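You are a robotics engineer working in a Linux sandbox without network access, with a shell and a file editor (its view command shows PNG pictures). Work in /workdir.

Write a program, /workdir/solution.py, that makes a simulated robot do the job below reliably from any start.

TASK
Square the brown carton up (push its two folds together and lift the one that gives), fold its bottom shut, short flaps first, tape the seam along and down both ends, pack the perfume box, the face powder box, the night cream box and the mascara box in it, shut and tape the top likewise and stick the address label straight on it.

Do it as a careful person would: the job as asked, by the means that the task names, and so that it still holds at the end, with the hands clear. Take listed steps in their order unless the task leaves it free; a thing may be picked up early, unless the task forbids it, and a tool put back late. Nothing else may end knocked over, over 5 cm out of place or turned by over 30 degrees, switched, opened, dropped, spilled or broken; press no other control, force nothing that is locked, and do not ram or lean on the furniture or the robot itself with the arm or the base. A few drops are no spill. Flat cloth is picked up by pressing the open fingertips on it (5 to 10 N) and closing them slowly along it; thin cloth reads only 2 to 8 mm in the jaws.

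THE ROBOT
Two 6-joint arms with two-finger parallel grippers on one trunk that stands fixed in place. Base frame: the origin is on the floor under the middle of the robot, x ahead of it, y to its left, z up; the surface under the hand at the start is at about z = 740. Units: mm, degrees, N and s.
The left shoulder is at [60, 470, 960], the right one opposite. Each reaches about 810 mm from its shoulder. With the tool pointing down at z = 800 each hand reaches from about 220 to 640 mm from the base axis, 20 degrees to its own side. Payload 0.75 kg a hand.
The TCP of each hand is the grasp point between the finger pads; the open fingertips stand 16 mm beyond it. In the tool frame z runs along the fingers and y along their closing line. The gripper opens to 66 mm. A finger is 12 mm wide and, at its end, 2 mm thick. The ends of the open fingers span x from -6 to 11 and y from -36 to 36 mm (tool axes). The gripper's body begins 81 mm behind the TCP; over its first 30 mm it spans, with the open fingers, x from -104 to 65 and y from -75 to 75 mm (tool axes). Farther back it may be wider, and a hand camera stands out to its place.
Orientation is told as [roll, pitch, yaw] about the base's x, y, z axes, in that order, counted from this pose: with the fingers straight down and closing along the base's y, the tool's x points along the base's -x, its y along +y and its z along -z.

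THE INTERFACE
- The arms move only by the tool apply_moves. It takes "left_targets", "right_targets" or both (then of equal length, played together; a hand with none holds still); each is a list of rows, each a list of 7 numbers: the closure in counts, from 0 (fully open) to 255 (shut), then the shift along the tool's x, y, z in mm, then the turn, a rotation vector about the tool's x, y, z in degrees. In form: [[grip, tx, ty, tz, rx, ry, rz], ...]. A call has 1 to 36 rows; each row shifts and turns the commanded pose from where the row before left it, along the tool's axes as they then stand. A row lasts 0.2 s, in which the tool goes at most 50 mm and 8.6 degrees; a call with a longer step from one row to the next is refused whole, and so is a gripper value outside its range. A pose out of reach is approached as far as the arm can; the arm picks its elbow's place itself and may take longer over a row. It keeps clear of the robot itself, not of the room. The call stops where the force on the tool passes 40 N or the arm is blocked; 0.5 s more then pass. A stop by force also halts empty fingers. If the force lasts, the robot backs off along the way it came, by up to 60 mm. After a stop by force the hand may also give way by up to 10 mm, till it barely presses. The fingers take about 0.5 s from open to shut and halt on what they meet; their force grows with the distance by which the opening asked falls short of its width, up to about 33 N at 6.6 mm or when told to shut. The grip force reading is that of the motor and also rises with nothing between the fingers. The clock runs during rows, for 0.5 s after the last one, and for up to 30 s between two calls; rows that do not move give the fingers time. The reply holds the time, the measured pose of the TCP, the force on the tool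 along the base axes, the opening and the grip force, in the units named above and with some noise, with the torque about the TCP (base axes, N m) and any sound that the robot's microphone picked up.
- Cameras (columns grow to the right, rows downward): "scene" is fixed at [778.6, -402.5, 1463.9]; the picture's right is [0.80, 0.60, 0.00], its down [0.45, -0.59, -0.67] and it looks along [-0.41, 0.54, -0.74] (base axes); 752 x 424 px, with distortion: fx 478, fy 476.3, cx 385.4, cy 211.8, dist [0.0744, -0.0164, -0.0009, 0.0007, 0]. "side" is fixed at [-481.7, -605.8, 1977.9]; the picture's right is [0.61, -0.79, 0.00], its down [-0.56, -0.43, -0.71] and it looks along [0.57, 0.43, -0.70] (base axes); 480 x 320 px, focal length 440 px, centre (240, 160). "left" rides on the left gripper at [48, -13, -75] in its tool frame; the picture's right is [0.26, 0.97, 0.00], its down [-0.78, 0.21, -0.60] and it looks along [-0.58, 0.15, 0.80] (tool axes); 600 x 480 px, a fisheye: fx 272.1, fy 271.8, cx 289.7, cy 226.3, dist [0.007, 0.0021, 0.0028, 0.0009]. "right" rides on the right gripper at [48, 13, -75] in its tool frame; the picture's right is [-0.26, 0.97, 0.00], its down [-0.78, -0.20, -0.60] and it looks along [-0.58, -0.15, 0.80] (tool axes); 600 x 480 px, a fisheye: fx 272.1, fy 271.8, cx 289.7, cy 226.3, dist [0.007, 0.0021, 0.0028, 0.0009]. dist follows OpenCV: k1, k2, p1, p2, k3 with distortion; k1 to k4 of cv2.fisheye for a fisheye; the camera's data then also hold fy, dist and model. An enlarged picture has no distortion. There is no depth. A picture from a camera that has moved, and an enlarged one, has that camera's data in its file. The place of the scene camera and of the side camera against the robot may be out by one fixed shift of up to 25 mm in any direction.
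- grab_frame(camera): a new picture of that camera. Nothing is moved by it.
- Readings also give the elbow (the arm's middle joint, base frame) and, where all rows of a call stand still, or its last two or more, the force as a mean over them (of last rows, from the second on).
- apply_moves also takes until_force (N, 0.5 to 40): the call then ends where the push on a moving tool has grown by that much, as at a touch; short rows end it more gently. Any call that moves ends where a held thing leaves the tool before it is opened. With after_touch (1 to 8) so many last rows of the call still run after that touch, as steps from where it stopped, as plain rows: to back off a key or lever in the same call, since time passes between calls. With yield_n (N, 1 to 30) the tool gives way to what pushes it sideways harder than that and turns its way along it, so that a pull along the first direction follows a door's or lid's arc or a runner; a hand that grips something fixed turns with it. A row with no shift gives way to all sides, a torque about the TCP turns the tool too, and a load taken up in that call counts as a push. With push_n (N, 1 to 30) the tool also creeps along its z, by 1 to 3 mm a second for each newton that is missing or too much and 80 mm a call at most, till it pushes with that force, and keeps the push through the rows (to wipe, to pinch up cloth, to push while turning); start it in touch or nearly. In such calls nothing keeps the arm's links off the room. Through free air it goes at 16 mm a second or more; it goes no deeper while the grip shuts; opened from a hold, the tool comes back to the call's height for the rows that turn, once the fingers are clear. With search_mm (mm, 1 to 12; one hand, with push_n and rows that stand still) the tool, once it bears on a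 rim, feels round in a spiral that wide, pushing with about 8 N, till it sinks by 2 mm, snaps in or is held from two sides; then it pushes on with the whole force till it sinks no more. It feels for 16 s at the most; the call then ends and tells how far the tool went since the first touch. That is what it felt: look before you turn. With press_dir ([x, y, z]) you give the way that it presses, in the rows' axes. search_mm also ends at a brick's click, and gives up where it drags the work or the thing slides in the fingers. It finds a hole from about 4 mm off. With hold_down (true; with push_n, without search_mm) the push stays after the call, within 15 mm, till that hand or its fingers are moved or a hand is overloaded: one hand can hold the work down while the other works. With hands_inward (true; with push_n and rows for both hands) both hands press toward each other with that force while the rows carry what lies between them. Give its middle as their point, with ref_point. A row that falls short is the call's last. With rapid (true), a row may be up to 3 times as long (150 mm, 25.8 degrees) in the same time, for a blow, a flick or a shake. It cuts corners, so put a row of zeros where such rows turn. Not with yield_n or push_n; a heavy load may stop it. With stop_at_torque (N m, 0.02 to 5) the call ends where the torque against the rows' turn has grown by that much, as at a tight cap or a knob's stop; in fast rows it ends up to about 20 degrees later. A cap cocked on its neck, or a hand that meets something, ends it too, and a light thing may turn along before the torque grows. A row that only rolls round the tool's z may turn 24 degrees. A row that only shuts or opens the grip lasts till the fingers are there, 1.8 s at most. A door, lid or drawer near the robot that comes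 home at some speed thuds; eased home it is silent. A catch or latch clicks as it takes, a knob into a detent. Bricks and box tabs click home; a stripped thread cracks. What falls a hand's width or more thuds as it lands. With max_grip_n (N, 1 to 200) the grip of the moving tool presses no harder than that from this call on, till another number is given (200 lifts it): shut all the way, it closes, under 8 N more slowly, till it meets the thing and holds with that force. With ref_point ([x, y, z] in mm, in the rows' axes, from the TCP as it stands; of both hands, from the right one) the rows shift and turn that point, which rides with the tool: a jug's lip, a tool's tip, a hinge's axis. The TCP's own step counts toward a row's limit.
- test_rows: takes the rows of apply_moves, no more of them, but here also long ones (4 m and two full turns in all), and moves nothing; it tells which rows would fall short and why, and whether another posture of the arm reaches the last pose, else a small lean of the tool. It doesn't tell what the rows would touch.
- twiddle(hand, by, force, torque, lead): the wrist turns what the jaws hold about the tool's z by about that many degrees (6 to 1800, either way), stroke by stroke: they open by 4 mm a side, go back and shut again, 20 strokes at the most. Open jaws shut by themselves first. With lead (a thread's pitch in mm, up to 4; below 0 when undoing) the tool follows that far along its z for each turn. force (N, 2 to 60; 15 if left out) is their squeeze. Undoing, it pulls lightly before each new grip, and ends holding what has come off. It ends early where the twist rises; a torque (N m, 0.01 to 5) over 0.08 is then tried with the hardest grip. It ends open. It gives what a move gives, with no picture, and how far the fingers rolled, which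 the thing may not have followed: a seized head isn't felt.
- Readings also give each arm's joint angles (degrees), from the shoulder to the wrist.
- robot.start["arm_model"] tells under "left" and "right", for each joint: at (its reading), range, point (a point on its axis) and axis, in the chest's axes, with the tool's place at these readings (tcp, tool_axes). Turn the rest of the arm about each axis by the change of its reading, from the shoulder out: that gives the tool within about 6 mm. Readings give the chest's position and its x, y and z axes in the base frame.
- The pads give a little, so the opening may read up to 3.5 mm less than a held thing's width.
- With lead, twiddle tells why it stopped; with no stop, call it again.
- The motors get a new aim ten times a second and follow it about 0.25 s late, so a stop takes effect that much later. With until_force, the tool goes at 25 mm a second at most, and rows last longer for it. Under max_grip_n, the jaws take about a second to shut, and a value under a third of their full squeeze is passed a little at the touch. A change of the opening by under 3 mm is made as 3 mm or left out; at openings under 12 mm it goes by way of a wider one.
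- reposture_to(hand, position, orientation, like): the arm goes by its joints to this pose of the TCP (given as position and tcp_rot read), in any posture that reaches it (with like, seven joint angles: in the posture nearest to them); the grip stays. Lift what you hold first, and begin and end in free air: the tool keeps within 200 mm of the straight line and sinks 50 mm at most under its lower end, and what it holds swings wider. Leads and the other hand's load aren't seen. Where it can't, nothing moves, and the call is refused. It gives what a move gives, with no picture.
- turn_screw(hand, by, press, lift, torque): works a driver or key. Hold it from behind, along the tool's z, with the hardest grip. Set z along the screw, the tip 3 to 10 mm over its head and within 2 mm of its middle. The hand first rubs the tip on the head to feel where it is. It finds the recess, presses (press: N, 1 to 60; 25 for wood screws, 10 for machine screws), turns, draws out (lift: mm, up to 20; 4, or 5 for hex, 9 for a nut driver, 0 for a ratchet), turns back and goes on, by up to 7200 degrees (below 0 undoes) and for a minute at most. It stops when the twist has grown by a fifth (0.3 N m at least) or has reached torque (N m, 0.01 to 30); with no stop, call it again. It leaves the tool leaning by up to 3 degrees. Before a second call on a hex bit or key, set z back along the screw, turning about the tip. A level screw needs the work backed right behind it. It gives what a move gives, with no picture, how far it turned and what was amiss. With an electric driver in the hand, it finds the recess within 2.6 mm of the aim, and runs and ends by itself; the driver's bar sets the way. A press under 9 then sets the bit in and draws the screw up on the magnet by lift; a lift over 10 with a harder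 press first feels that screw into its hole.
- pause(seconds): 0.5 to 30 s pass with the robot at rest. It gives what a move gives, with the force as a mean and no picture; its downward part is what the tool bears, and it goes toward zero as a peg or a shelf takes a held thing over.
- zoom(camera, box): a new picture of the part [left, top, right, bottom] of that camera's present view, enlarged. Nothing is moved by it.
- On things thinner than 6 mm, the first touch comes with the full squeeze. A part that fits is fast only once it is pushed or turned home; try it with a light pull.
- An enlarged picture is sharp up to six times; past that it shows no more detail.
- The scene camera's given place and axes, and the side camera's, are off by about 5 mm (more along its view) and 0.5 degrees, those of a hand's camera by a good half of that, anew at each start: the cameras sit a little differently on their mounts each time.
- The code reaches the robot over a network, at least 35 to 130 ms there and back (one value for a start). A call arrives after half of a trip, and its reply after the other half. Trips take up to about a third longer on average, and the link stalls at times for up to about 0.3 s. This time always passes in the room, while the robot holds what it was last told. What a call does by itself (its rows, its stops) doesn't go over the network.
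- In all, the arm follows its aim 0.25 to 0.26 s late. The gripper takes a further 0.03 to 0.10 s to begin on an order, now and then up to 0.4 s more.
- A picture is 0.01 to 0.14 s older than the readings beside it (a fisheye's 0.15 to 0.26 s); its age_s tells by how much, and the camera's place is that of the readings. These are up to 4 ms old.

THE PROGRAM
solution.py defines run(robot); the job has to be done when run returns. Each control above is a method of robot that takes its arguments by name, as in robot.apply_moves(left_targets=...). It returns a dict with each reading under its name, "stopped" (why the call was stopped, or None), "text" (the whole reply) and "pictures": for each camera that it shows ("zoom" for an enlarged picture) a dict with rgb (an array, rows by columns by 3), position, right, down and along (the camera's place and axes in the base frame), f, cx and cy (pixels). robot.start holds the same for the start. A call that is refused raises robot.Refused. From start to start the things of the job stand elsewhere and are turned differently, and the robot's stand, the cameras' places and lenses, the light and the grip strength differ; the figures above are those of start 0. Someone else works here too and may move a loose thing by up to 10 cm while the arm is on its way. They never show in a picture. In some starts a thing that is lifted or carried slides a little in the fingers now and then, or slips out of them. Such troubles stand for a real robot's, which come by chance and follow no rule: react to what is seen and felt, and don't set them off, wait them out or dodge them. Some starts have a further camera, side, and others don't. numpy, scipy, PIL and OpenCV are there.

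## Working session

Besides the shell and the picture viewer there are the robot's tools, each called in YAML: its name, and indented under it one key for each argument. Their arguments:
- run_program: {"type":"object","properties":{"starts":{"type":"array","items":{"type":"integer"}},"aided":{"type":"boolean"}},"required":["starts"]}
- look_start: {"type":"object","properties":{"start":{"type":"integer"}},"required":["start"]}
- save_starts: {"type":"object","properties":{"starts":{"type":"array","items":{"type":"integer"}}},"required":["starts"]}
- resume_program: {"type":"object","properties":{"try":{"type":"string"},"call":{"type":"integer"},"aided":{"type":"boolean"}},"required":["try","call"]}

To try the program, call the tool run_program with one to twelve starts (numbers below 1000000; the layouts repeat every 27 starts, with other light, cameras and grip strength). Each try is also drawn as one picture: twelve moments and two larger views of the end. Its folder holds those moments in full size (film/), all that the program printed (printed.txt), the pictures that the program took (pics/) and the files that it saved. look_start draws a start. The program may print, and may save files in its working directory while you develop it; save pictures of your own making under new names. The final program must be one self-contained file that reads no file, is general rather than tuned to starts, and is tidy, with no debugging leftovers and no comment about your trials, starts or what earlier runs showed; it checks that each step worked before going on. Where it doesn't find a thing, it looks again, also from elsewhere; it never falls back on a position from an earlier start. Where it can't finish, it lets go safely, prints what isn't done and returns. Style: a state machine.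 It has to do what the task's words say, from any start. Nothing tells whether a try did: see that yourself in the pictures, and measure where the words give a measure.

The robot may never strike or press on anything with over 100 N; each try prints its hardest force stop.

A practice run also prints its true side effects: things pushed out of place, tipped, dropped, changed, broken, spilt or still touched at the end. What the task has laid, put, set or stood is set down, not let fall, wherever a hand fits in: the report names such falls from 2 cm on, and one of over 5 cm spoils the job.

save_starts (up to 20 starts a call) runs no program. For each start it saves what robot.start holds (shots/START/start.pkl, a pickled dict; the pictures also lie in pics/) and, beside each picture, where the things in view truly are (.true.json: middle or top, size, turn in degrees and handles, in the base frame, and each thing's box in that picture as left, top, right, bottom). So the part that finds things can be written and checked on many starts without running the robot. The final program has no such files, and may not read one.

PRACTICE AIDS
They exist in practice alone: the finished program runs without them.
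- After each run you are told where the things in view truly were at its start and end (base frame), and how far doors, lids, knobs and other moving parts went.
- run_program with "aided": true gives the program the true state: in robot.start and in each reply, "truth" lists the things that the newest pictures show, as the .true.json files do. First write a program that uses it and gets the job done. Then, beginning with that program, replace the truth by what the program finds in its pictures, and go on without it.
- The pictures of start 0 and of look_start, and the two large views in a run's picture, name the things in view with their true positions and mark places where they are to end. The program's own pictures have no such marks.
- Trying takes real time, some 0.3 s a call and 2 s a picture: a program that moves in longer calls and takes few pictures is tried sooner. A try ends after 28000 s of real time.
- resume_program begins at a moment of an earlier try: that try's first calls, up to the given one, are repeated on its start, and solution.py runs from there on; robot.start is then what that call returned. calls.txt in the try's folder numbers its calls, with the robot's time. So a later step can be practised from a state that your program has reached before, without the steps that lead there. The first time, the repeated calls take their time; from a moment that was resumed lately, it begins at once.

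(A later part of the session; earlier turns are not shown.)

run_program:
  starts: [222,223,224,225,226,227,228,229]

```text
start 222: the program ran to its end; ended at 1967 s after 1126 calls; force stops 0; side effects: none; picture: runs/144_start222/film.png
truly, at the start (base frame, mm): brown carton middle [414.0, 111.0, 742.0], turned -11.0 degrees; perfume box middle [448.0, 323.0, 757.0], turned 32.0 degrees; brown carton inside top [406.0, 72.0, 813.0], turned -11.0 degrees; face powder box middle [319.0, -188.0, 752.0], turned -19.0 degrees; night cream box middle [650.0, 291.0, 758.0], turned -28.0 degrees; mascara box middle [366.0, -92.0, 751.0], turned 139.0 degrees; address label middle [512.0, -186.0, 815.0], turned -61.0 degrees; brown carton left wall middle [385.0, 117.0, 748.0], turned to 2.0 degrees (shut 90.0, open 0.0); brown carton left top flap middle [400.0, 193.0, 748.0], turned to 0.0 degrees (shut 90.0, open 0.0); brown carton left bottom flap middle [369.0, 41.0, 748.0], turned to 0.0 degrees (shut 90.0, open 0.0); brown carton front bottom flap middle [398.0, 31.0, 742.0], turned to 0.0 degrees (shut 90.0, open 0.0); brown carton front top flap middle [430.0, 191.0, 742.0], turned to 0.0 degrees (shut 90.0, open 0.0); purple sponge pack middle [355.0, -360.0, 785.0], turned -90.0 degrees; label feeder middle [567.0, -156.0, 777.0], turned -61.0 degrees; brown carton back bottom flap middle [535.0, 4.0, 751.0], turned to 0.0 degrees (shut 90.0, open 0.0); pink sponge pack middle [455.0, -360.0, 785.0], turned -90.0 degrees
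truly, at the end (base frame, mm): brown carton middle [378.0, 170.0, 787.0], turned 25.0 degrees; perfume box middle [386.0, 93.0, 764.0], turned 116.0 degrees; brown carton inside top [409.0, 106.0, 748.0], turned 25.0 degrees; face powder box middle [452.0, 125.0, 759.0], turned 116.0 degrees; night cream box middle [452.0, 125.0, 789.0], turned 26.0 degrees; mascara box middle [387.0, 93.0, 792.0], turned -64.0 degrees; address label middle [426.0, 71.0, 835.0], turned -64.0 degrees; purple sponge pack middle [355.0, -360.0, 785.0], turned -90.0 degrees; hook rack sign middle [395.0, -575.0, 766.0], turned -90.0 degrees; pink sponge pack middle [455.0, -360.0, 785.0], turned -90.0 degrees; red tape gun middle [507.0, 486.0, 769.0], turned 11.0 degrees; notched bar middle [330.0, -575.0, 749.0], turned -90.0 degrees; orange sponge pack middle [555.0, -360.0, 785.0], turned -90.0 degrees; hook rack base middle [515.0, -575.0, 751.0], turned -90.0 degrees; brown carton front top flap middle [393.0, 138.0, 833.0], turned to 90.1 degrees (shut 90.0, open 0.0)
truly, parts that move: brown carton left wall turns from 90 (shut) to 0 (open) degrees: 2 at the start, 2 to 135 on the way, 89.8 at the end; brown carton left top flap turns from 90 (shut) to 0 (open) degrees: 0 at the start, 0 to 95 on the way, 89.9 at the end; brown carton left bottom flap turns from 90 (shut) to 0 (open) degrees: 0 at the start, 0 to 91.5 on the way, 89.7 at the end; brown carton front bottom flap turns from 90 (shut) to 0 (open) degrees: 0 at the start, -1.5 to 90.3 on the way, 90 at the end; brown carton front top flap turns from 90 (shut) to 0 (open) degrees: 0 at the start, -85 to 90.3 on the way, 90.1 at the end; brown carton back bottom flap turns from 90 (shut) to 0 (open) degrees: 0 at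 the start, -2.6 to 90.3 on the way, 90 at the end; brown carton right bottom flap turns from 90 (shut) to 0 (open) degrees: -0 at the start, -0.1 to 93.3 on the way, 89.7 at the end; brown carton back top flap turns from 90 (shut) to 0 (open) degrees: 0 at the start, -79.4 to 90.3 on the way, 90.2 at the end
clear: the night cream box is not in the left hand
The carton is packed, taped and labelled.

start 223: the program ran to its end; ended at 2055 s after 1172 calls; force stops 0; side effects: none; picture: runs/144_start223/film.png
truly, at the start (base frame, mm): perfume box middle [394.0, 260.0, 757.0], turned -78.0 degrees; brown carton inside top [397.0, 31.0, 813.0], turned -83.0 degrees; face powder box middle [387.0, -281.0, 752.0], turned -43.0 degrees; night cream box middle [594.0, 210.0, 758.0], turned 65.0 degrees; mascara box middle [506.0, -309.0, 751.0], turned -92.0 degrees; address label middle [599.0, -219.0, 815.0], turned -72.0 degrees; brown carton back bottom flap middle [373.0, -113.0, 751.0], turned to 0.0 degrees (shut 90.0, open 0.0); brown carton back wall middle [454.0, -102.0, 751.0], turned to 178.0 degrees (shut 90.0, open 0.0); brown carton left bottom flap middle [355.0, 57.0, 748.0], turned to 0.0 degrees (shut 90.0, open 0.0); brown carton back top flap middle [534.0, -92.0, 751.0], turned to 0.0 degrees (shut 90.0, open 0.0); purple sponge pack middle [405.0, -410.0, 785.0], turned -90.0 degrees; brown carton left wall middle [432.0, 66.0, 748.0], turned to 2.0 degrees (shut 90.0, open 0.0); brown carton front bottom flap middle [355.0, 26.0, 742.0], turned to 0.0 degrees (shut 90.0, open 0.0); pink sponge pack middle [505.0, -410.0, 785.0], turned -90.0 degrees; brown carton left top flap middle [509.0, 76.0, 748.0], turned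 to 0.0 degrees (shut 90.0, open 0.0); label feeder middle [659.0, -199.0, 777.0], turned -72.0 degrees
truly, at the end (base frame, mm): brown carton middle [358.0, 154.0, 787.0], turned 21.0 degrees; perfume box middle [355.0, 77.0, 764.0], turned -69.0 degrees; brown carton inside top [384.0, 88.0, 748.0], turned 21.0 degrees; face powder box middle [424.0, 103.0, 759.0], turned 111.0 degrees; night cream box middle [425.0, 105.0, 789.0], turned -69.0 degrees; mascara box middle [352.0, 75.0, 792.0], turned 112.0 degrees; address label middle [396.0, 54.0, 835.0], turned -68.0 degrees; purple sponge pack middle [405.0, -410.0, 785.0], turned -90.0 degrees; pink sponge pack middle [505.0, -410.0, 785.0], turned -90.0 degrees; hook rack sign middle [445.0, -625.0, 766.0], turned -90.0 degrees; notched bar middle [380.0, -625.0, 749.0], turned -90.0 degrees; orange sponge pack middle [605.0, -410.0, 785.0], turned -90.0 degrees; red tape gun middle [590.0, 385.0, 769.0], turned 1.0 degrees
truly, parts that move: brown carton back bottom flap turns from 90 (shut) to 0 (open) degrees: 0 at the start, -2.2 to 90.3 on the way, 90 at the end; brown carton back wall turns from 90 (shut) to 0 (open) degrees: 178 at the start, 45 to 178 on the way, 90.4 at the end; brown carton left bottom flap turns from 90 (shut) to 0 (open) degrees: 0 at the start, 0 to 92.2 on the way, 89.7 at the end; brown carton back top flap turns from 90 (shut) to 0 (open) degrees: 0 at the start, -81.4 to 90.3 on the way, 90.2 at the end; brown carton left wall turns from 90 (shut) to 0 (open) degrees: 2 at the start, 2 to 135 on the way, 89.6 at the end; brown carton front bottom flap turns from 90 (shut) to 0 (open) degrees: 0 at the start, -1.5 to 90.3 on the way, 90 at the end; brown carton left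 top flap turns from 90 (shut) to 0 (open) degrees: 0 at the start, -0.7 to 95.1 on the way, 89.8 at the end; brown carton front top flap turns from 90 (shut) to 0 (open) degrees: 0 at the start, -85.1 to 90.3 on the way, 90.1 at the end
aim_gun: the tape gun has slid in the fingers
pack: the night cream box is not in the left hand
The carton is packed, taped and labelled.

start 224: the program ran to its end; ended at 2139 s after 1217 calls; force stops 1, the hardest at 40 N; side effects: pc label is still touched; picture: runs/144_start224/film.png
truly, at the start (base frame, mm): perfume box middle [293.0, 273.0, 757.0], turned -163.0 degrees; brown carton inside top [366.0, 128.0, 813.0], turned -95.0 degrees; face powder box middle [308.0, -225.0, 752.0], turned 93.0 degrees; night cream box middle [589.0, 179.0, 758.0], turned -162.0 degrees; mascara box middle [408.0, -177.0, 751.0], turned -21.0 degrees; address label middle [506.0, -186.0, 815.0], turned -92.0 degrees; brown carton left bottom flap middle [331.0, 162.0, 748.0], turned to 0.0 degrees (shut 90.0, open 0.0); brown carton left wall middle [408.0, 155.0, 748.0], turned to 2.0 degrees (shut 90.0, open 0.0); brown carton front bottom flap middle [324.0, 132.0, 742.0], turned to 0.0 degrees (shut 90.0, open 0.0); brown carton left top flap middle [485.0, 147.0, 748.0], turned to 0.0 degrees (shut 90.0, open 0.0); brown carton back bottom flap middle [311.0, -7.0, 751.0], turned to 0.0 degrees (shut 90.0, open 0.0); brown carton right bottom flap middle [312.0, -37.0, 744.0], turned to -0.0 degrees (shut 90.0, open 0.0); brown carton front top flap middle [486.0, 117.0, 742.0], turned to 0.0 degrees (shut 90.0, open 0.0); brown carton back wall middle [392.0, -15.0, 751.0], turned to 178.0 degrees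 (shut 90.0, open 0.0); brown carton right wall middle [389.0, -45.0, 744.0], turned to 2.0 degrees (shut 90.0, open 0.0); red tape gun middle [478.0, 416.0, 769.0], turned 4.0 degrees
truly, at the end (base frame, mm): brown carton middle [360.0, 175.0, 787.0], turned 24.0 degrees; perfume box middle [365.0, 98.0, 764.0], turned -65.0 degrees; brown carton inside top [389.0, 109.0, 748.0], turned 24.0 degrees; face powder box middle [433.0, 130.0, 759.0], turned -155.0 degrees; night cream box middle [430.0, 127.0, 789.0], turned -65.0 degrees; mascara box middle [366.0, 99.0, 792.0], turned 116.0 degrees; address label middle [380.0, -466.0, 1098.0], turned 158.0 degrees; pink sponge pack middle [405.0, -410.0, 785.0], turned -90.0 degrees; purple sponge pack middle [305.0, -410.0, 785.0], turned -90.0 degrees; orange sponge pack middle [505.0, -410.0, 785.0], turned -90.0 degrees; red tape gun middle [479.0, 415.0, 769.0], turned 4.0 degrees; hook rack sign middle [345.0, -625.0, 766.0], turned -90.0 degrees; hook rack base middle [465.0, -625.0, 751.0], turned -90.0 degrees; notched bar middle [280.0, -625.0, 749.0], turned -90.0 degrees; brown carton front top flap middle [375.0, 142.0, 833.0], turned to 90.0 degrees (shut 90.0, open 0.0)
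truly, parts that move: brown carton left bottom flap turns from 90 (shut) to 0 (open) degrees: 0 at the start, 0 to 95.2 on the way, 89.7 at the end; brown carton left wall turns from 90 (shut) to 0 (open) degrees: 2 at the start, 2 to 135 on the way, 89.4 at the end; brown carton front bottom flap turns from 90 (shut) to 0 (open) degrees: 0 at the start, -1.5 to 90.3 on the way, 90 at the end; brown carton left top flap turns from 90 (shut) to 0 (open) degrees: 0 at the start, -0.5 to 95.3 on the way, 89.8 at the end; brown carton back bottom flap turns from 90 (shut) to 0 (open) degrees: 0 at the start, -1.5 to 90.3 on the way, 90 at the end; brown carton right bottom flap turns from 90 (shut) to 0 (open) degrees: -0 at the start, -0.6 to 97.8 on the way, 89.7 at the end; brown carton front top flap turns from 90 (shut) to 0 (open) degrees: 0 at the start, -85.5 to 90.3 on the way, 90 at the end; brown carton back wall turns from 90 (shut) to 0 (open) degrees: 178 at the start, 45 to 178 on the way, 90.6 at the end
clear: stopped in row 4 (right hand): the held thing left the tool; the commanded pose is now the measured one
back_off: stopped in row 9 (right hand): the force on the tool passed its limit at 40 N (the readings are from after the stop); the commanded pose is now the measured one
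clear: stopped in row 15 (left hand): the held thing left the tool; the commanded pose is now the measured one
pack: stopped in row 4 (left hand): the held thing left the tool; the commanded pose is now the measured one
check_label: the label does not lie straight on the lid
check_label: the label does not lie straight on the lid
check_label: the label does not lie straight on the lid
check_label: the label does not lie straight on the lid
check_label: the label does not lie straight on the lid
Not done: stick the label straight on it

start 225: the program ran to its end; ended at 1905 s after 1112 calls; force stops 0; side effects: none; picture: runs/144_start225/film.png
truly, at the start (base frame, mm): brown carton middle [411.0, 205.0, 742.0], turned -35.0 degrees; perfume box middle [349.0, 381.0, 757.0], turned -120.0 degrees; brown carton inside top [389.0, 172.0, 813.0], turned -35.0 degrees; face powder box middle [407.0, 5.0, 752.0], turned 70.0 degrees; night cream box middle [607.0, 294.0, 758.0], turned 169.0 degrees; mascara box middle [313.0, -43.0, 751.0], turned -38.0 degrees; address label middle [517.0, -129.0, 815.0], turned -53.0 degrees; brown carton left wall middle [386.0, 222.0, 748.0], turned to 2.0 degrees (shut 90.0, open 0.0); brown carton left bottom flap middle [342.0, 158.0, 748.0], turned to 0.0 degrees (shut 90.0, open 0.0); brown carton left top flap middle [430.0, 286.0, 748.0], turned to 0.0 degrees (shut 90.0, open 0.0); brown carton front bottom flap middle [365.0, 138.0, 742.0], turned to 0.0 degrees (shut 90.0, open 0.0); brown carton front top flap middle [457.0, 272.0, 742.0], turned to 0.0 degrees (shut 90.0, open 0.0); brown carton back bottom flap middle [480.0, 58.0, 751.0], turned to 0.0 degrees (shut 90.0, open 0.0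); brown carton back wall middle [526.0, 125.0, 751.0], turned to 178.0 degrees (shut 90.0, open 0.0); brown carton right bottom flap middle [507.0, 45.0, 744.0], turned to -0.0 degrees (shut 90.0, open 0.0); purple sponge pack middle [355.0, -310.0, 785.0], turned -90.0 degrees
truly, at the end (base frame, mm): brown carton middle [366.0, 175.0, 787.0], turned 23.0 degrees; perfume box middle [369.0, 98.0, 764.0], turned -67.0 degrees; brown carton inside top [393.0, 109.0, 748.0], turned 23.0 degrees; face powder box middle [435.0, 128.0, 759.0], turned 24.0 degrees; night cream box middle [435.0, 126.0, 789.0], turned 113.0 degrees; mascara box middle [370.0, 98.0, 792.0], turned 113.0 degrees; address label middle [407.0, 75.0, 835.0], turned -66.0 degrees; hook rack sign middle [395.0, -525.0, 766.0], turned -90.0 degrees; notched bar middle [330.0, -525.0, 749.0], turned -90.0 degrees; purple sponge pack middle [355.0, -310.0, 785.0], turned -90.0 degrees; pink sponge pack middle [455.0, -310.0, 785.0], turned -90.0 degrees; hook rack base middle [515.0, -525.0, 751.0], turned -90.0 degrees; orange sponge pack middle [555.0, -310.0, 785.0], turned -90.0 degrees; red tape gun middle [570.0, 504.0, 769.0], turned 2.0 degrees; saddle hook middle [406.0, -725.0, 771.0], turned -90.0 degrees; brown carton front top flap middle [379.0, 142.0, 833.0], turned to 90.1 degrees (shut 90.0, open 0.0)
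truly, parts that move: brown carton left wall turns from 90 (shut) to 0 (open) degrees: 2 at the start, 2 to 135 on the way, 89.8 at the end; brown carton left bottom flap turns from 90 (shut) to 0 (open) degrees: 0 at the start, 0 to 92.3 on the way, 89.7 at the end; brown carton left top flap turns from 90 (shut) to 0 (open) degrees: 0 at the start, -0.2 to 99.2 on the way, 89.8 at the end; brown carton front bottom flap turns from 90 (shut) to 0 (open) degrees: 0 at the start, -1.5 to 90.3 on the way, 90 at the end; brown carton front top flap turns from 90 (shut) to 0 (open) degrees: 0 at the start, -84.5 to 90.3 on the way, 90.1 at the end; brown carton back bottom flap turns from 90 (shut) to 0 (open) degrees: 0 at the start, -2.5 to 90.3 on the way, 90 at the end; brown carton back wall turns from 90 (shut) to 0 (open) degrees: 178 at the start, 45 to 178 on the way, 90.2 at the end; brown carton right bottom flap turns from 90 (shut) to 0 (open) degrees: -0 at the start, -0.1 to 100.4 on the way, 89.7 at the end
clear: the night cream box is not in the left hand
The carton is packed, taped and labelled.

start 226: the program ran to its end; ended at 2114 s after 1242 calls; force stops 0; side effects: none; picture: runs/144_start226/film.png
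truly, at the start (base frame, mm): brown carton middle [483.0, 107.0, 742.0], turned -97.0 degrees; perfume box middle [328.0, 231.0, 757.0], turned 154.0 degrees; brown carton inside top [444.0, 112.0, 813.0], turned -97.0 degrees; face powder box middle [309.0, 63.0, 752.0], turned -85.0 degrees; night cream box middle [504.0, 303.0, 758.0], turned -117.0 degrees; mascara box middle [366.0, -187.0, 751.0], turned 131.0 degrees; address label middle [542.0, -229.0, 815.0], turned -85.0 degrees; red tape gun middle [524.0, 420.0, 769.0], turned 1.0 degrees; brown carton left bottom flap middle [410.0, 147.0, 748.0], turned to 0.0 degrees (shut 90.0, open 0.0); brown carton left wall middle [487.0, 137.0, 748.0], turned to 2.0 degrees (shut 90.0, open 0.0); brown carton left top flap middle [564.0, 128.0, 748.0], turned to 0.0 degrees (shut 90.0, open 0.0); brown carton front bottom flap middle [402.0, 117.0, 742.0], turned to 0.0 degrees (shut 90.0, open 0.0); brown carton back bottom flap middle [385.0, -22.0, 751.0], turned to 0.0 degrees (shut 90.0, open 0.0); brown carton right bottom flap middle [386.0, -52.0, 744.0], turned to -0.0 degrees (shut 90.0, open 0.0); brown carton front top flap middle [564.0, 97.0, 742.0], turned to 0.0 degrees (shut 90.0, open 0.0); brown carton back wall middle [466.0, -31.0, 751.0], turned to 178.0 degrees (shut 90.0, open 0.0)
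truly, at the end (base frame, mm): brown carton middle [353.0, 152.0, 787.0], turned 18.0 degrees; perfume box middle [346.0, 72.0, 764.0], turned -71.0 degrees; brown carton inside top [375.0, 84.0, 748.0], turned 18.0 degrees; face powder box middle [419.0, 95.0, 759.0], turned 19.0 degrees; night cream box middle [421.0, 94.0, 789.0], turned -161.0 degrees; mascara box middle [345.0, 72.0, 792.0], turned 108.0 degrees; address label middle [385.0, 48.0, 835.0], turned -72.0 degrees; purple sponge pack middle [355.0, -410.0, 785.0], turned -90.0 degrees; pink sponge pack middle [455.0, -410.0, 785.0], turned -90.0 degrees; hook rack sign middle [395.0, -625.0, 766.0], turned -90.0 degrees; orange sponge pack middle [555.0, -410.0, 785.0], turned -90.0 degrees; notched bar middle [330.0, -625.0, 749.0], turned -90.0 degrees; red tape gun middle [565.0, 408.0, 769.0], turned 5.0 degrees; hook rack base middle [515.0, -625.0, 751.0], turned -90.0 degrees
truly, parts that move: brown carton left bottom flap turns from 90 (shut) to 0 (open) degrees: 0 at the start, 0 to 90 on the way, 89.7 at the end; brown carton left wall turns from 90 (shut) to 0 (open) degrees: 2 at the start, 2 to 135 on the way, 89.4 at the end; brown carton left top flap turns from 90 (shut) to 0 (open) degrees: 0 at the start, -0.3 to 94.5 on the way, 89.9 at the end; brown carton front bottom flap turns from 90 (shut) to 0 (open) degrees: 0 at the start, -1.5 to 90.3 on the way, 90 at the end; brown carton back bottom flap turns from 90 (shut) to 0 (open) degrees: 0 at the start, -2.9 to 90.3 on the way, 90 at the end; brown carton right bottom flap turns from 90 (shut) to 0 (open) degrees: -0 at the start, -0.1 to 101.2 on the way, 89.7 at the end; brown carton front top flap turns from 90 (shut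) to 0 (open) degrees: 0 at the start, -85 to 90.3 on the way, 90.1 at the end; brown carton back wall turns from 90 (shut) to 0 (open) degrees: 178 at the start, 45 to 178 on the way, 90.6 at the end
start_tape: the tape has not caught
pack: the mascara box is not in the left hand
The carton is packed, taped and labelled.

start 227: the program ran to its end; ended at 2556 s after 1465 calls; force stops 0; side effects: none; picture: runs/144_start227/film.png
truly, at the start (base frame, mm): perfume box middle [342.0, 295.0, 757.0], turned 98.0 degrees; brown carton inside top [341.0, 67.0, 813.0], turned -69.0 degrees; face powder box middle [348.0, -249.0, 752.0], turned -32.0 degrees; night cream box middle [442.0, 302.0, 758.0], turned -68.0 degrees; mascara box middle [474.0, -225.0, 751.0], turned -97.0 degrees; address label middle [552.0, -228.0, 815.0], turned -81.0 degrees; brown carton left wall middle [367.0, 109.0, 748.0], turned to 2.0 degrees (shut 90.0, open 0.0); brown carton left bottom flap middle [294.0, 81.0, 748.0], turned to 0.0 degrees (shut 90.0, open 0.0); brown carton back bottom flap middle [352.0, -79.0, 751.0], turned to 0.0 degrees (shut 90.0, open 0.0); brown carton right bottom flap middle [367.0, -105.0, 744.0], turned to -0.0 degrees (shut 90.0, open 0.0); brown carton front bottom flap middle [302.0, 52.0, 742.0], turned to 0.0 degrees (shut 90.0, open 0.0); brown carton left top flap middle [439.0, 137.0, 748.0], turned to 0.0 degrees (shut 90.0, open 0.0); brown carton back wall middle [428.0, -49.0, 751.0], turned to 178.0 degrees (shut 90.0, open 0.0); brown carton front top flap middle [453.0, 110.0, 742.0], turned to 0.0 degrees (shut 90.0, open 0.0); brown carton right wall middle [439.0, -78.0, 744.0], turned to 2.0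 degrees (shut 90.0, open 0.0); purple sponge pack middle [355.0, -360.0, 785.0], turned -90.0 degrees
truly, at the end (base frame, mm): brown carton middle [334.0, 110.0, 787.0], turned 22.0 degrees; brown carton inside top [361.0, 44.0, 748.0], turned 22.0 degrees; face powder box middle [404.0, 63.0, 759.0], turned 22.0 degrees; night cream box middle [404.0, 61.0, 789.0], turned -158.0 degrees; mascara box middle [332.0, 32.0, 792.0], turned 111.0 degrees; address label middle [371.0, 10.0, 835.0], turned -69.0 degrees; purple sponge pack middle [355.0, -360.0, 785.0], turned -90.0 degrees; hook rack sign middle [395.0, -575.0, 766.0], turned -90.0 degrees; pink sponge pack middle [455.0, -360.0, 785.0], turned -90.0 degrees; notched bar middle [330.0, -575.0, 749.0], turned -90.0 degrees; red tape gun middle [510.0, 453.0, 769.0], turned -4.0 degrees; orange sponge pack middle [555.0, -360.0, 785.0], turned -90.0 degrees; hook rack base middle [515.0, -575.0, 751.0], turned -90.0 degrees
truly, parts that move: brown carton left wall turns from 90 (shut) to 0 (open) degrees: 2 at the start, 2 to 135 on the way, 89.1 at the end; brown carton left bottom flap turns from 90 (shut) to 0 (open) degrees: 0 at the start, -0.1 to 90.9 on the way, 89.7 at the end; brown carton back bottom flap turns from 90 (shut) to 0 (open) degrees: 0 at the start, -1.5 to 90.4 on the way, 90 at the end; brown carton right bottom flap turns from 90 (shut) to 0 (open) degrees: -0 at the start, -0.9 to 102 on the way, 89.7 at the end; brown carton front bottom flap turns from 90 (shut) to 0 (open) degrees: 0 at the start, -1.5 to 90.3 on the way, 90 at the end; brown carton left top flap turns from 90 (shut) to 0 (open) degrees: 0 at the start, -0.2 to 95.2 on the way, 89.8 at the end; brown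 carton back wall turns from 90 (shut) to 0 (open) degrees: 178 at the start, 45 to 178 on the way, 90.9 at the end; brown carton front top flap turns from 90 (shut) to 0 (open) degrees: 0 at the start, -82.9 to 90.3 on the way, 90.1 at the end
clear: stopped in row 4 (left hand): the held thing left the tool; the commanded pose is now the measured one
check_tape: the tape does not run all the way
aim_gun: the tape gun has slid in the fingers
pack: stopped in row 4 (left hand): the held thing left the tool; the commanded pose is now the measured one
aim_gun: the tape gun has slid in the fingers
start_tape: the tape has not caught
The carton is packed, taped and labelled.

start 228: the program ran to its end; ended at 1973 s after 1125 calls; force stops 0; side effects: none; picture: runs/144_start228/film.png
truly, at the start (base frame, mm): brown carton middle [395.0, 105.0, 742.0], turned -90.0 degrees; perfume box middle [305.0, 270.0, 757.0], turned -90.0 degrees; brown carton inside top [355.0, 105.0, 813.0], turned -90.0 degrees; face powder box middle [562.0, -62.0, 752.0], turned -126.0 degrees; night cream box middle [405.0, 298.0, 758.0], turned -77.0 degrees; mascara box middle [415.0, -295.0, 751.0], turned -61.0 degrees; address label middle [513.0, -240.0, 815.0], turned -90.0 degrees; brown carton back bottom flap middle [314.0, -35.0, 751.0], turned to 0.0 degrees (shut 90.0, open 0.0); brown carton back wall middle [395.0, -35.0, 751.0], turned to 178.0 degrees (shut 90.0, open 0.0); brown carton right bottom flap middle [318.0, -65.0, 744.0], turned to -0.0 degrees (shut 90.0, open 0.0); brown carton right wall middle [395.0, -65.0, 744.0], turned to 2.0 degrees (shut 90.0, open 0.0); red tape gun middle [424.0, 410.0, 769.0], turned 0.0 degrees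; brown carton back top flap middle [476.0, -35.0, 751.0], turned to 0.0 degrees (shut 90.0, open 0.0); brown carton right top flap middle [472.0, -65.0, 744.0], turned to -0.0 degrees (shut 90.0, open 0.0); brown carton left wall middle [395.0, 135.0, 748.0], turned to 2.0 degrees (shut 90.0, open 0.0); brown carton left top flap middle [472.0, 135.0, 748.0], turned to 0.0 degrees (shut 90.0, open 0.0)
truly, at the end (base frame, mm): brown carton middle [370.0, 162.0, 787.0], turned 22.0 degrees; perfume box middle [368.0, 84.0, 764.0], turned -67.0 degrees; brown carton inside top [397.0, 96.0, 748.0], turned 22.0 degrees; face powder box middle [440.0, 112.0, 759.0], turned 23.0 degrees; mascara box middle [368.0, 83.0, 792.0], turned 114.0 degrees; address label middle [409.0, 61.0, 835.0], turned -67.0 degrees; pink sponge pack middle [405.0, -410.0, 785.0], turned -90.0 degrees; red tape gun middle [424.0, 411.0, 769.0], turned 3.0 degrees; purple sponge pack middle [305.0, -410.0, 785.0], turned -90.0 degrees; orange sponge pack middle [505.0, -410.0, 785.0], turned -90.0 degrees; hook rack sign middle [345.0, -625.0, 766.0], turned -90.0 degrees; notched bar middle [280.0, -625.0, 749.0], turned -90.0 degrees; hook rack base middle [465.0, -625.0, 751.0], turned -90.0 degrees; brown carton front top flap middle [384.0, 129.0, 833.0], turned to 90.1 degrees (shut 90.0, open 0.0)
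truly, parts that move: brown carton back bottom flap turns from 90 (shut) to 0 (open) degrees: 0 at the start, -2.3 to 90.3 on the way, 90 at the end; brown carton back wall turns from 90 (shut) to 0 (open) degrees: 178 at the start, 45 to 178 on the way, 90.3 at the end; brown carton right bottom flap turns from 90 (shut) to 0 (open) degrees: -0 at the start, -0.1 to 98.2 on the way, 89.7 at the end; brown carton right wall turns from 90 (shut) to 0 (open) degrees: 2 at the start, 2 to 135 on the way, 89.7 at the end; brown carton back top flap turns from 90 (shut) to 0 (open) degrees: 0 at the start, -85.3 to 90.3 on the way, 90.2 at the end; brown carton right top flap turns from 90 (shut) to 0 (open) degrees: -0 at the start, -0 to 96.5 on the way, 89.9 at the end; brown carton left wall turns from 90 (shut) to 0 (open) degrees: 2 at the start, 2 to 135 on the way, 89.7 at the end; brown carton left top flap turns from 90 (shut) to 0 (open) degrees: 0 at the start, -0.2 to 101.7 on the way, 89.9 at the end
The carton is packed, taped and labelled.

start 229: the program ran to its end; ended at 1862 s after 1078 calls; force stops 0; side effects: none; picture: runs/144_start229/film.png
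truly, at the start (base frame, mm): brown carton middle [409.0, 215.0, 742.0], turned -90.0 degrees; perfume box middle [347.0, 381.0, 757.0], turned -4.0 degrees; brown carton inside top [369.0, 215.0, 813.0], turned -90.0 degrees; face powder box middle [319.0, -127.0, 752.0], turned -170.0 degrees; night cream box middle [465.0, 373.0, 758.0], turned 146.0 degrees; mascara box middle [415.0, -170.0, 751.0], turned -28.0 degrees; address label middle [494.0, -138.0, 815.0], turned -62.0 degrees; red tape gun middle [488.0, 508.0, 769.0], turned 1.0 degrees; brown carton left wall middle [409.0, 245.0, 748.0], turned to 2.0 degrees (shut 90.0, open 0.0); brown carton left bottom flap middle [331.0, 245.0, 748.0], turned to 0.0 degrees (shut 90.0, open 0.0); brown carton left top flap middle [486.0, 246.0, 748.0], turned to 0.0 degrees (shut 90.0, open 0.0); brown carton front bottom flap middle [328.0, 215.0, 742.0], turned to 0.0 degrees (shut 90.0, open 0.0); brown carton front top flap middle [490.0, 215.0, 742.0], turned to 0.0 degrees (shut 90.0, open 0.0); brown carton back bottom flap middle [328.0, 75.0, 751.0], turned to 0.0 degrees (shut 90.0, open 0.0); brown carton right bottom flap middle [332.0, 45.0, 744.0], turned to -0.0 degrees (shut 90.0, open 0.0); brown carton right wall middle [410.0, 45.0, 744.0], turned to 2.0 degrees (shut 90.0, open 0.0)
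truly, at the end (base frame, mm): brown carton middle [347.0, 155.0, 787.0], turned 21.0 degrees; perfume box middle [341.0, 77.0, 764.0], turned -69.0 degrees; brown carton inside top [372.0, 88.0, 748.0], turned 21.0 degrees; face powder box middle [417.0, 105.0, 759.0], turned -69.0 degrees; night cream box middle [417.0, 107.0, 789.0], turned -159.0 degrees; mascara box middle [342.0, 77.0, 792.0], turned 112.0 degrees; address label middle [384.0, 53.0, 835.0], turned -69.0 degrees; hook rack sign middle [395.0, -525.0, 766.0], turned -90.0 degrees; notched bar middle [330.0, -525.0, 749.0], turned -90.0 degrees; red tape gun middle [488.0, 504.0, 769.0], turned 2.0 degrees; purple sponge pack middle [355.0, -310.0, 785.0], turned -90.0 degrees; pink sponge pack middle [455.0, -310.0, 785.0], turned -90.0 degrees; hook rack base middle [515.0, -525.0, 751.0], turned -90.0 degrees; orange sponge pack middle [555.0, -310.0, 785.0], turned -90.0 degrees; saddle hook middle [406.0, -725.0, 771.0], turned -90.0 degrees
truly, parts that move: brown carton left wall turns from 90 (shut) to 0 (open) degrees: 2 at the start, 2 to 135 on the way, 89.7 at the end; brown carton left bottom flap turns from 90 (shut) to 0 (open) degrees: 0 at the start, 0 to 91.1 on the way, 89.7 at the end; brown carton left top flap turns from 90 (shut) to 0 (open) degrees: 0 at the start, 0 to 95.4 on the way, 89.8 at the end; brown carton front bottom flap turns from 90 (shut) to 0 (open) degrees: 0 at the start, -1.5 to 90.3 on the way, 90 at the end; brown carton front top flap turns from 90 (shut) to 0 (open) degrees: 0 at the start, -84.3 to 90.3 on the way, 90.1 at the end; brown carton back bottom flap turns from 90 (shut) to 0 (open) degrees: 0 at the start, -1.5 to 90.3 on the way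, 90 at the end; brown carton right bottom flap turns from 90 (shut) to 0 (open) degrees: -0 at the start, -0.1 to 98.8 on the way, 89.7 at the end; brown carton right wall turns from 90 (shut) to 0 (open) degrees: 2 at the start, 2 to 135 on the way, 89.7 at the end
The carton is packed, taped and labelled.
```

```bash
cd /workdir; sed -n 955,1044p dev/p_6job.py; ls runs/144_start224 runs/144_start224/pics | tail -40; tail -75 runs/144_start224/calls.txt | cut -c1-200
```

```text
    # ---- the label

    def see_label(self):
        """Measure where the label hangs off its feeder, which may have been moved."""
        middle = vec(*self.label[:2], LABEL_Z)
        sights = self.scout.look_round([self.right], middle, ((15, 150), (30, 100)), 230)
        place, share, _ = fit_label(sights, self.label)
        print("   label", place - self.label, round(share, 2))  # DEV
        if share < 0.4:
            sights += self.scout.look_round([self.right], middle, ((10, 150), (35, 100), (35, -150), (35, 40)), 300)
            place, share = find_label(sights, (middle[:2] - 170, vec(340, 340)))
        if share < 0.25:
            raise Trouble("the label is not to be seen")
        self.label = place
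        self.room.blocks["feeder"] = Group(feeder_blocks(place))

    def take_label(self):
        """Pinch the edge of the label that stands off the feeder, and peel it up."""
        rig, right = self.rig, self.right
        if self.holding[right]:
            return "lay_label"
        self.see_label()
        label = lying(self.label, LABEL_Z)
        sides = [side for side in product((0, 20, -10, -20, 35, -35), (1, -1))
                 if right.courses([self.carton @ hand for hand in labelling(label_grip(0, *side))])]
        ways = [(lean, *side) for lean in (18, 26, 34, 42) for side in sides]
        paths = [[*head_on(label @ label_grip(*way), 42), label @ label_grip(*way, 45)] for way in ways]
        rank = self.room.enter(right, paths, opening(27), ("feeder",))
        self.label_grip, (_, hand, lifted) = label_grip(0, *ways[rank][1:]), paths[rank]
        rig.settle({right: hand.back(25)})
        rig.move(right, hand, step=6)
        rig.set_grip({right: SHUT})
        rig.move(right, hand.shifted(10 * EZ), step=3)
        rig.move(right, lifted, step=6)
        self.holding[right], self.room.carried[right] = "label", placed(hand.inv(), balls_of([Block(label, LABEL)]))
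        return "lay_label"

    def lay_label(self):
        """Lay the label's far edge on the lid, press it on with the left hand and slide the right one out."""
        rig, left, right = self.rig, self.left, self.right
        hands = labelling(self.label_grip)
        self.enter(right, hands, None)
        rig.settle({right: self.carton @ hands[1]})
        held = right.pose @ self.label_grip.inv()
        sights = self.scout.look_round([left], held.p, ((20, 60), (25, 120)), 220)
        x, share, _ = fit(sights, lambda x: [Block(held @ Pose(x[:3], rot(x[3:])), LABEL)], np.zeros(6), (4, 4, 2, 2, 8, 10),
                          "white", (12, 6, 3), 3.0, "not white")
        print("   label in hand", x, round(share, 2))  # DEV
        if share < 0.3:
            self.holding[right] = None
            raise Trouble("the label is not in the hand")
        _, over, down, out = labelling(lying(x[[0, 1, 5]], 0).inv() @ self.label_grip)
        rig.settle({right: self.carton @ over})
        self.move(right, down, step=3)
        self.swing = self.enter_any(left, lambda swing: [on_label(-10, height, swing) for height in (60, 0)], (0, 15, 30, 45), opening(36))
        self.dab(-10, 36)
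        self.let_go(right, 6, self.carton @ out, step=4)
        return "press_label"

    def dab(self, along, width):
        """Press the label on with both left fingertips, this far apart."""
        left = self.left
        self.rig.move(left, left.goal.shifted(max(self.carton.p[2] + LID + 28 - left.goal.p[2], 0) * EZ), step=5)
        self.rig.set_grip({left: opening(width)})
        self.rig.settle({left: self.carton @ on_label(along, 12, self.swing)}, 1.5)
        self.press({left: [(on_label(along, up, self.swing), -newtons * EZ) for up, newtons in stepped([(12, 0), (0, 0), (0, 10)], 4)]})

    def press_label(self):
        for along, width in ((2, 36), (14, 36), (-12, 14), (3, 14), (18, 14)):
            self.dab(along, width)
        self.move(self.left, on_label(along, 50, self.swing), step=10)
        return "check_label"

    def check_label(self):
        goal = self.carton @ LABEL_PLACE
        self.scout.park(self.right)
        sights = self.scout.look_round([self.left], goal.p, ((15, 60), (20, 130)), 220)
        place, share, _ = fit_label(sights, place_of(goal), goal.p[2], (14, 7, 3))
        print("   label on lid", place - place_of(goal), round(share, 2)); labelrep(self, "end")  # DEV
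        if share < 0.6 or abs(place[2] - place_of(goal)[2]) > 6:
            raise Trouble("the label does not lie straight on the lid")
        self.tick("stick the label straight on it")
        return "finish"


def run(robot):
    job = Job(robot)
    while job.state != "done":
        job.advance()
    print("Not done: " + "; ".join(job.to_do) if job.to_do else "The carton is packed, taped and labelled.")
845_left.json
845_left.png
849_left.json
849_left.png
852_left.json
852_left.png
856_right.json
856_right.png
859_right.json
859_right.png
879_left.json
879_left.png
882_left.json
882_left.png
887_right.json
887_right.png
890_right.json
890_right.png
900_left.json
900_left.png
903_left.json
903_left.png
906_left.json
906_left.png
910_left.json
910_left.png
918_right.json
918_right.png
921_right.json
921_right.png
973_left.json
973_left.png
976_left.json
976_left.png
979_left.json
979_left.png
983_left.json
983_left.png
995_left.json
995_left.png
1143 2020.8 s apply_moves
1144 2021.6 s apply_moves
1145 2022.5 s apply_moves
1146 2024.7 s apply_moves
1147 2025.7 s apply_moves
1148 2028.9 s apply_moves
1149 2030.1 s apply_moves
1150 2030.8 s apply_moves
1151 2031.6 s apply_moves
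1152 2032.4 s apply_moves
1153 2033.2 s apply_moves
1154 2034.0 s apply_moves
1155 2036.3 s apply_moves
1156 2037.5 s apply_moves
1157 2038.2 s apply_moves
1158 2039.0 s apply_moves
1159 2039.8 s apply_moves
1160 2040.6 s apply_moves
1161 2041.4 s apply_moves
1162 2043.6 s apply_moves
1163 2044.8 s apply_moves
1164 2045.6 s apply_moves
1165 2046.6 s apply_moves
1166 2047.4 s apply_moves
1167 2048.3 s apply_moves
1168 2050.5 s apply_moves
1169 2051.7 s apply_moves
1170 2052.5 s apply_moves
1171 2053.5 s apply_moves
1172 2055.7 s apply_moves
1173 2056.9 s apply_moves
1174 2057.7 s apply_moves
1175 2058.7 s apply_moves
1176 2060.9 s apply_moves
1177 2062.5 s apply_moves
1178 2065.1 s apply_moves
1179 2067.7 s apply_moves
1180 2070.6 s apply_moves
1181 2073.7 s apply_moves
1182 2078.0 s apply_moves
1183 2082.1 s apply_moves
1184 2083.2 s pause
1185 2083.3 s grab_frame
1186 2085.1 s apply_moves
1187 2086.2 s pause
1188 2086.3 s grab_frame
1189 2090.0 s apply_moves
1190 2094.2 s apply_moves
1191 2095.3 s pause
1192 2095.4 s grab_frame
1193 2097.3 s apply_moves
1194 2098.3 s pause
1195 2098.4 s grab_frame
1196 2102.1 s apply_moves
1197 2106.3 s apply_moves
1198 2107.4 s pause
1199 2107.5 s grab_frame
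1200 2109.5 s apply_moves
1201 2110.6 s pause
1202 2110.7 s grab_frame
1203 2114.4 s apply_moves
1204 2118.6 s apply_moves
1205 2119.7 s pause
1206 2119.8 s grab_frame
1207 2121.6 s apply_moves
1208 2122.7 s pause
1209 2122.8 s grab_frame
1210 2126.5 s apply_moves
1211 2130.6 s apply_moves
1212 2131.7 s pause
1213 2131.8 s grab_frame
1214 2133.7 s apply_moves
1215 2134.8 s pause
1216 2134.9 s grab_frame
1217 2138.6 s apply_moves
```

```bash
cd /workdir; grep -n -i "label" dev/core.py dev/p_[1-5]*.py | cut -c1-220; cat dev/pv.py | head -30
```

```text
dev/p_4scout.py:7:LABEL, LABEL_Z = vec(40, 60, 0.2), TABLE + 75.5      # its x points off the feeder
dev/p_4scout.py:170:def fit_label(sights, guess, z=LABEL_Z, reaches=(8, 5, 3)):
dev/p_4scout.py:171:    return fit(sights, lambda x: [Block(lying(x, z), LABEL)], guess, (8, 8, 10), "white", reaches, 3.0, "not white")
dev/p_4scout.py:174:def feeder_blocks(label):
dev/p_4scout.py:175:    return [Block(lying(label, TABLE + 38) @ Pose((-66, 0, 0)), (110, 120, 76)), Block(lying(label, LABEL_Z), LABEL + (4, 4, 10))]
dev/p_4scout.py:178:def find_label(sights, area):
dev/p_4scout.py:179:    """Search the pictures for the label that hangs over the feeder's edge."""
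dev/p_4scout.py:180:    points = level(*area, 3.0, LABEL_Z)
dev/p_4scout.py:185:        guess, _ = scan(score, area[0], 3.0, LABEL[:2])
dev/p_4scout.py:186:        score[Block(lying(guess, LABEL_Z), LABEL).distance(points) < 15] = 0
dev/p_4scout.py:187:        place, share, _ = fit_label(sights, guess)
dev/p_5ways.py:333:LABEL_PLACE = Pose((0, -FLAP / 2, LID), rot(180 * EZ))      # in the carton's frame
dev/p_5ways.py:336:def label_grip(lean, azimuth=0.0, roll=1, height=0.0):
dev/p_5ways.py:337:    """The right hand with the label's free edge between its fingertips, in the label's frame."""
dev/p_5ways.py:341:def labelling(grip):
dev/p_5ways.py:342:    """The right hand as it comes down with the label in this grip, lays its far edge on and slides off it."""
dev/p_5ways.py:343:    hands = [LABEL_PLACE @ grip.turned(-27 * EY, 9 * EX).shifted(height * EZ) for height in (60, 28, 5)]
dev/p_5ways.py:347:def on_label(along, height, swing):
dev/p_5ways.py:348:    """The left hand with both fingertips on the label."""
dev/p_5ways.py:349:    return LABEL_PLACE @ touch((along, 0, height), leaning(swing, 15), EZ)
"""pv.py run from to [cols scale every]: sheet of the program's pictures"""
import sys,glob,cv2,json,numpy as np
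run,a,b=sys.argv[1],int(sys.argv[2]),int(sys.argv[3]); cols,k,ev=(list(map(float,sys.argv[4:]))+[5,.45,1][len(sys.argv)-4:]); cols=int(cols)
t={int(l.split()[0]):l.split()[1] for l in open('/workdir/runs/%s/calls.txt'%run) if l[0].isdigit()}
F=sorted((int(f.split('/')[-1].split('_')[0]),f) for f in glob.glob('/workdir/runs/%s/pics/*.png'%run)); ims=[]
for n,f in [x for x in F if a<=x[0]<=b][::int(ev)]:
    im=cv2.resize(cv2.imread(f),(int(600*k),int(480*k)),interpolation=cv2.INTER_AREA); p=json.load(open(f[:-3]+'json'))['position']
    cv2.putText(im,'%d %s %d,%d,%d'%(n,f.split('_')[-1][0],*p),(3,14),0,.45,(0,255,255),1); ims.append(im)
ims+=[0*ims[0]]*(-len(ims)%cols); cv2.imwrite('/workdir/v/a.png',np.vstack([np.hstack(ims[i:i+cols]) for i in range(0,len(ims),cols)]))
```

```bash
cd /workdir; sed -n 330,349p dev/p_5ways.py; python3 dev/pv.py 144_start224 1095 1192 3 0.8 1; grep -n "" runs/144_start224/calls.txt | sed -n 1100,1146p | cut -d: -f2 | tr '\n' ';'
```

```text
    return spun(box_grip(box, lean, shift), turn)


LABEL_PLACE = Pose((0, -FLAP / 2, LID), rot(180 * EZ))      # in the carton's frame


def label_grip(lean, azimuth=0.0, roll=1, height=0.0):
    """The right hand with the label's free edge between its fingertips, in the label's frame."""
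    return touch((9, 0, height), leaning(180 + azimuth, 90 - lean), roll * rot(azimuth * EZ) @ EY)


def labelling(grip):
    """The right hand as it comes down with the label in this grip, lays its far edge on and slides off it."""
    hands = [LABEL_PLACE @ grip.turned(-27 * EY, 9 * EX).shifted(height * EZ) for height in (60, 28, 5)]
    return hands + [hands[-1].back(50)]


def on_label(along, height, swing):
    """The left hand with both fingertips on the label."""
    return LABEL_PLACE @ touch((along, 0, height), leaning(swing, 15), EZ)
1100 1942.1 s pause;1101 1942.2 s grab_frame;1102 1946.9 s apply_moves;1103 1954.0 s apply_moves;1104 1955.1 s pause;1105 1955.2 s grab_frame;1106 1962.3 s apply_moves;1107 1965.5 s apply_moves;1108 1966.6 s pause;1109 1966.7 s grab_frame;1110 1968.3 s apply_moves;1111 1969.4 s pause;1112 1969.5 s grab_frame;1113 1972.6 s apply_moves;1114 1978.0 s apply_moves;1115 1979.4 s apply_moves;1116 1981.3 s apply_moves;1117 1983.6 s apply_moves;1118 1984.6 s apply_moves;1119 1985.4 s apply_moves;1120 1987.0 s apply_moves;1121 1987.9 s apply_moves;1122 1989.3 s apply_moves;1123 1991.1 s apply_moves;1124 1992.4 s apply_moves;1125 1993.6 s apply_moves;1126 1994.8 s apply_moves;1127 1995.8 s apply_moves;1128 1997.0 s apply_moves;1129 1997.8 s apply_moves;1130 2001.7 s apply_moves;1131 2002.8 s pause;1132 2002.9 s grab_frame;1133 2005.0 s apply_moves;1134 2006.0 s pause;1135 2006.1 s grab_frame;1136 2009.6 s apply_moves;1137 2010.4 s apply_moves;1138 2012.7 s apply_moves;1139 2017.0 s apply_moves;1140 2017.8 s apply_moves;1141 2018.6 s apply_moves;1142 2020.0 s apply_moves;1143 2020.8 s apply_moves;1144 2021.6 s apply_moves;1145 2022.5 s apply_moves;1146 2024.7 s apply_moves;
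```

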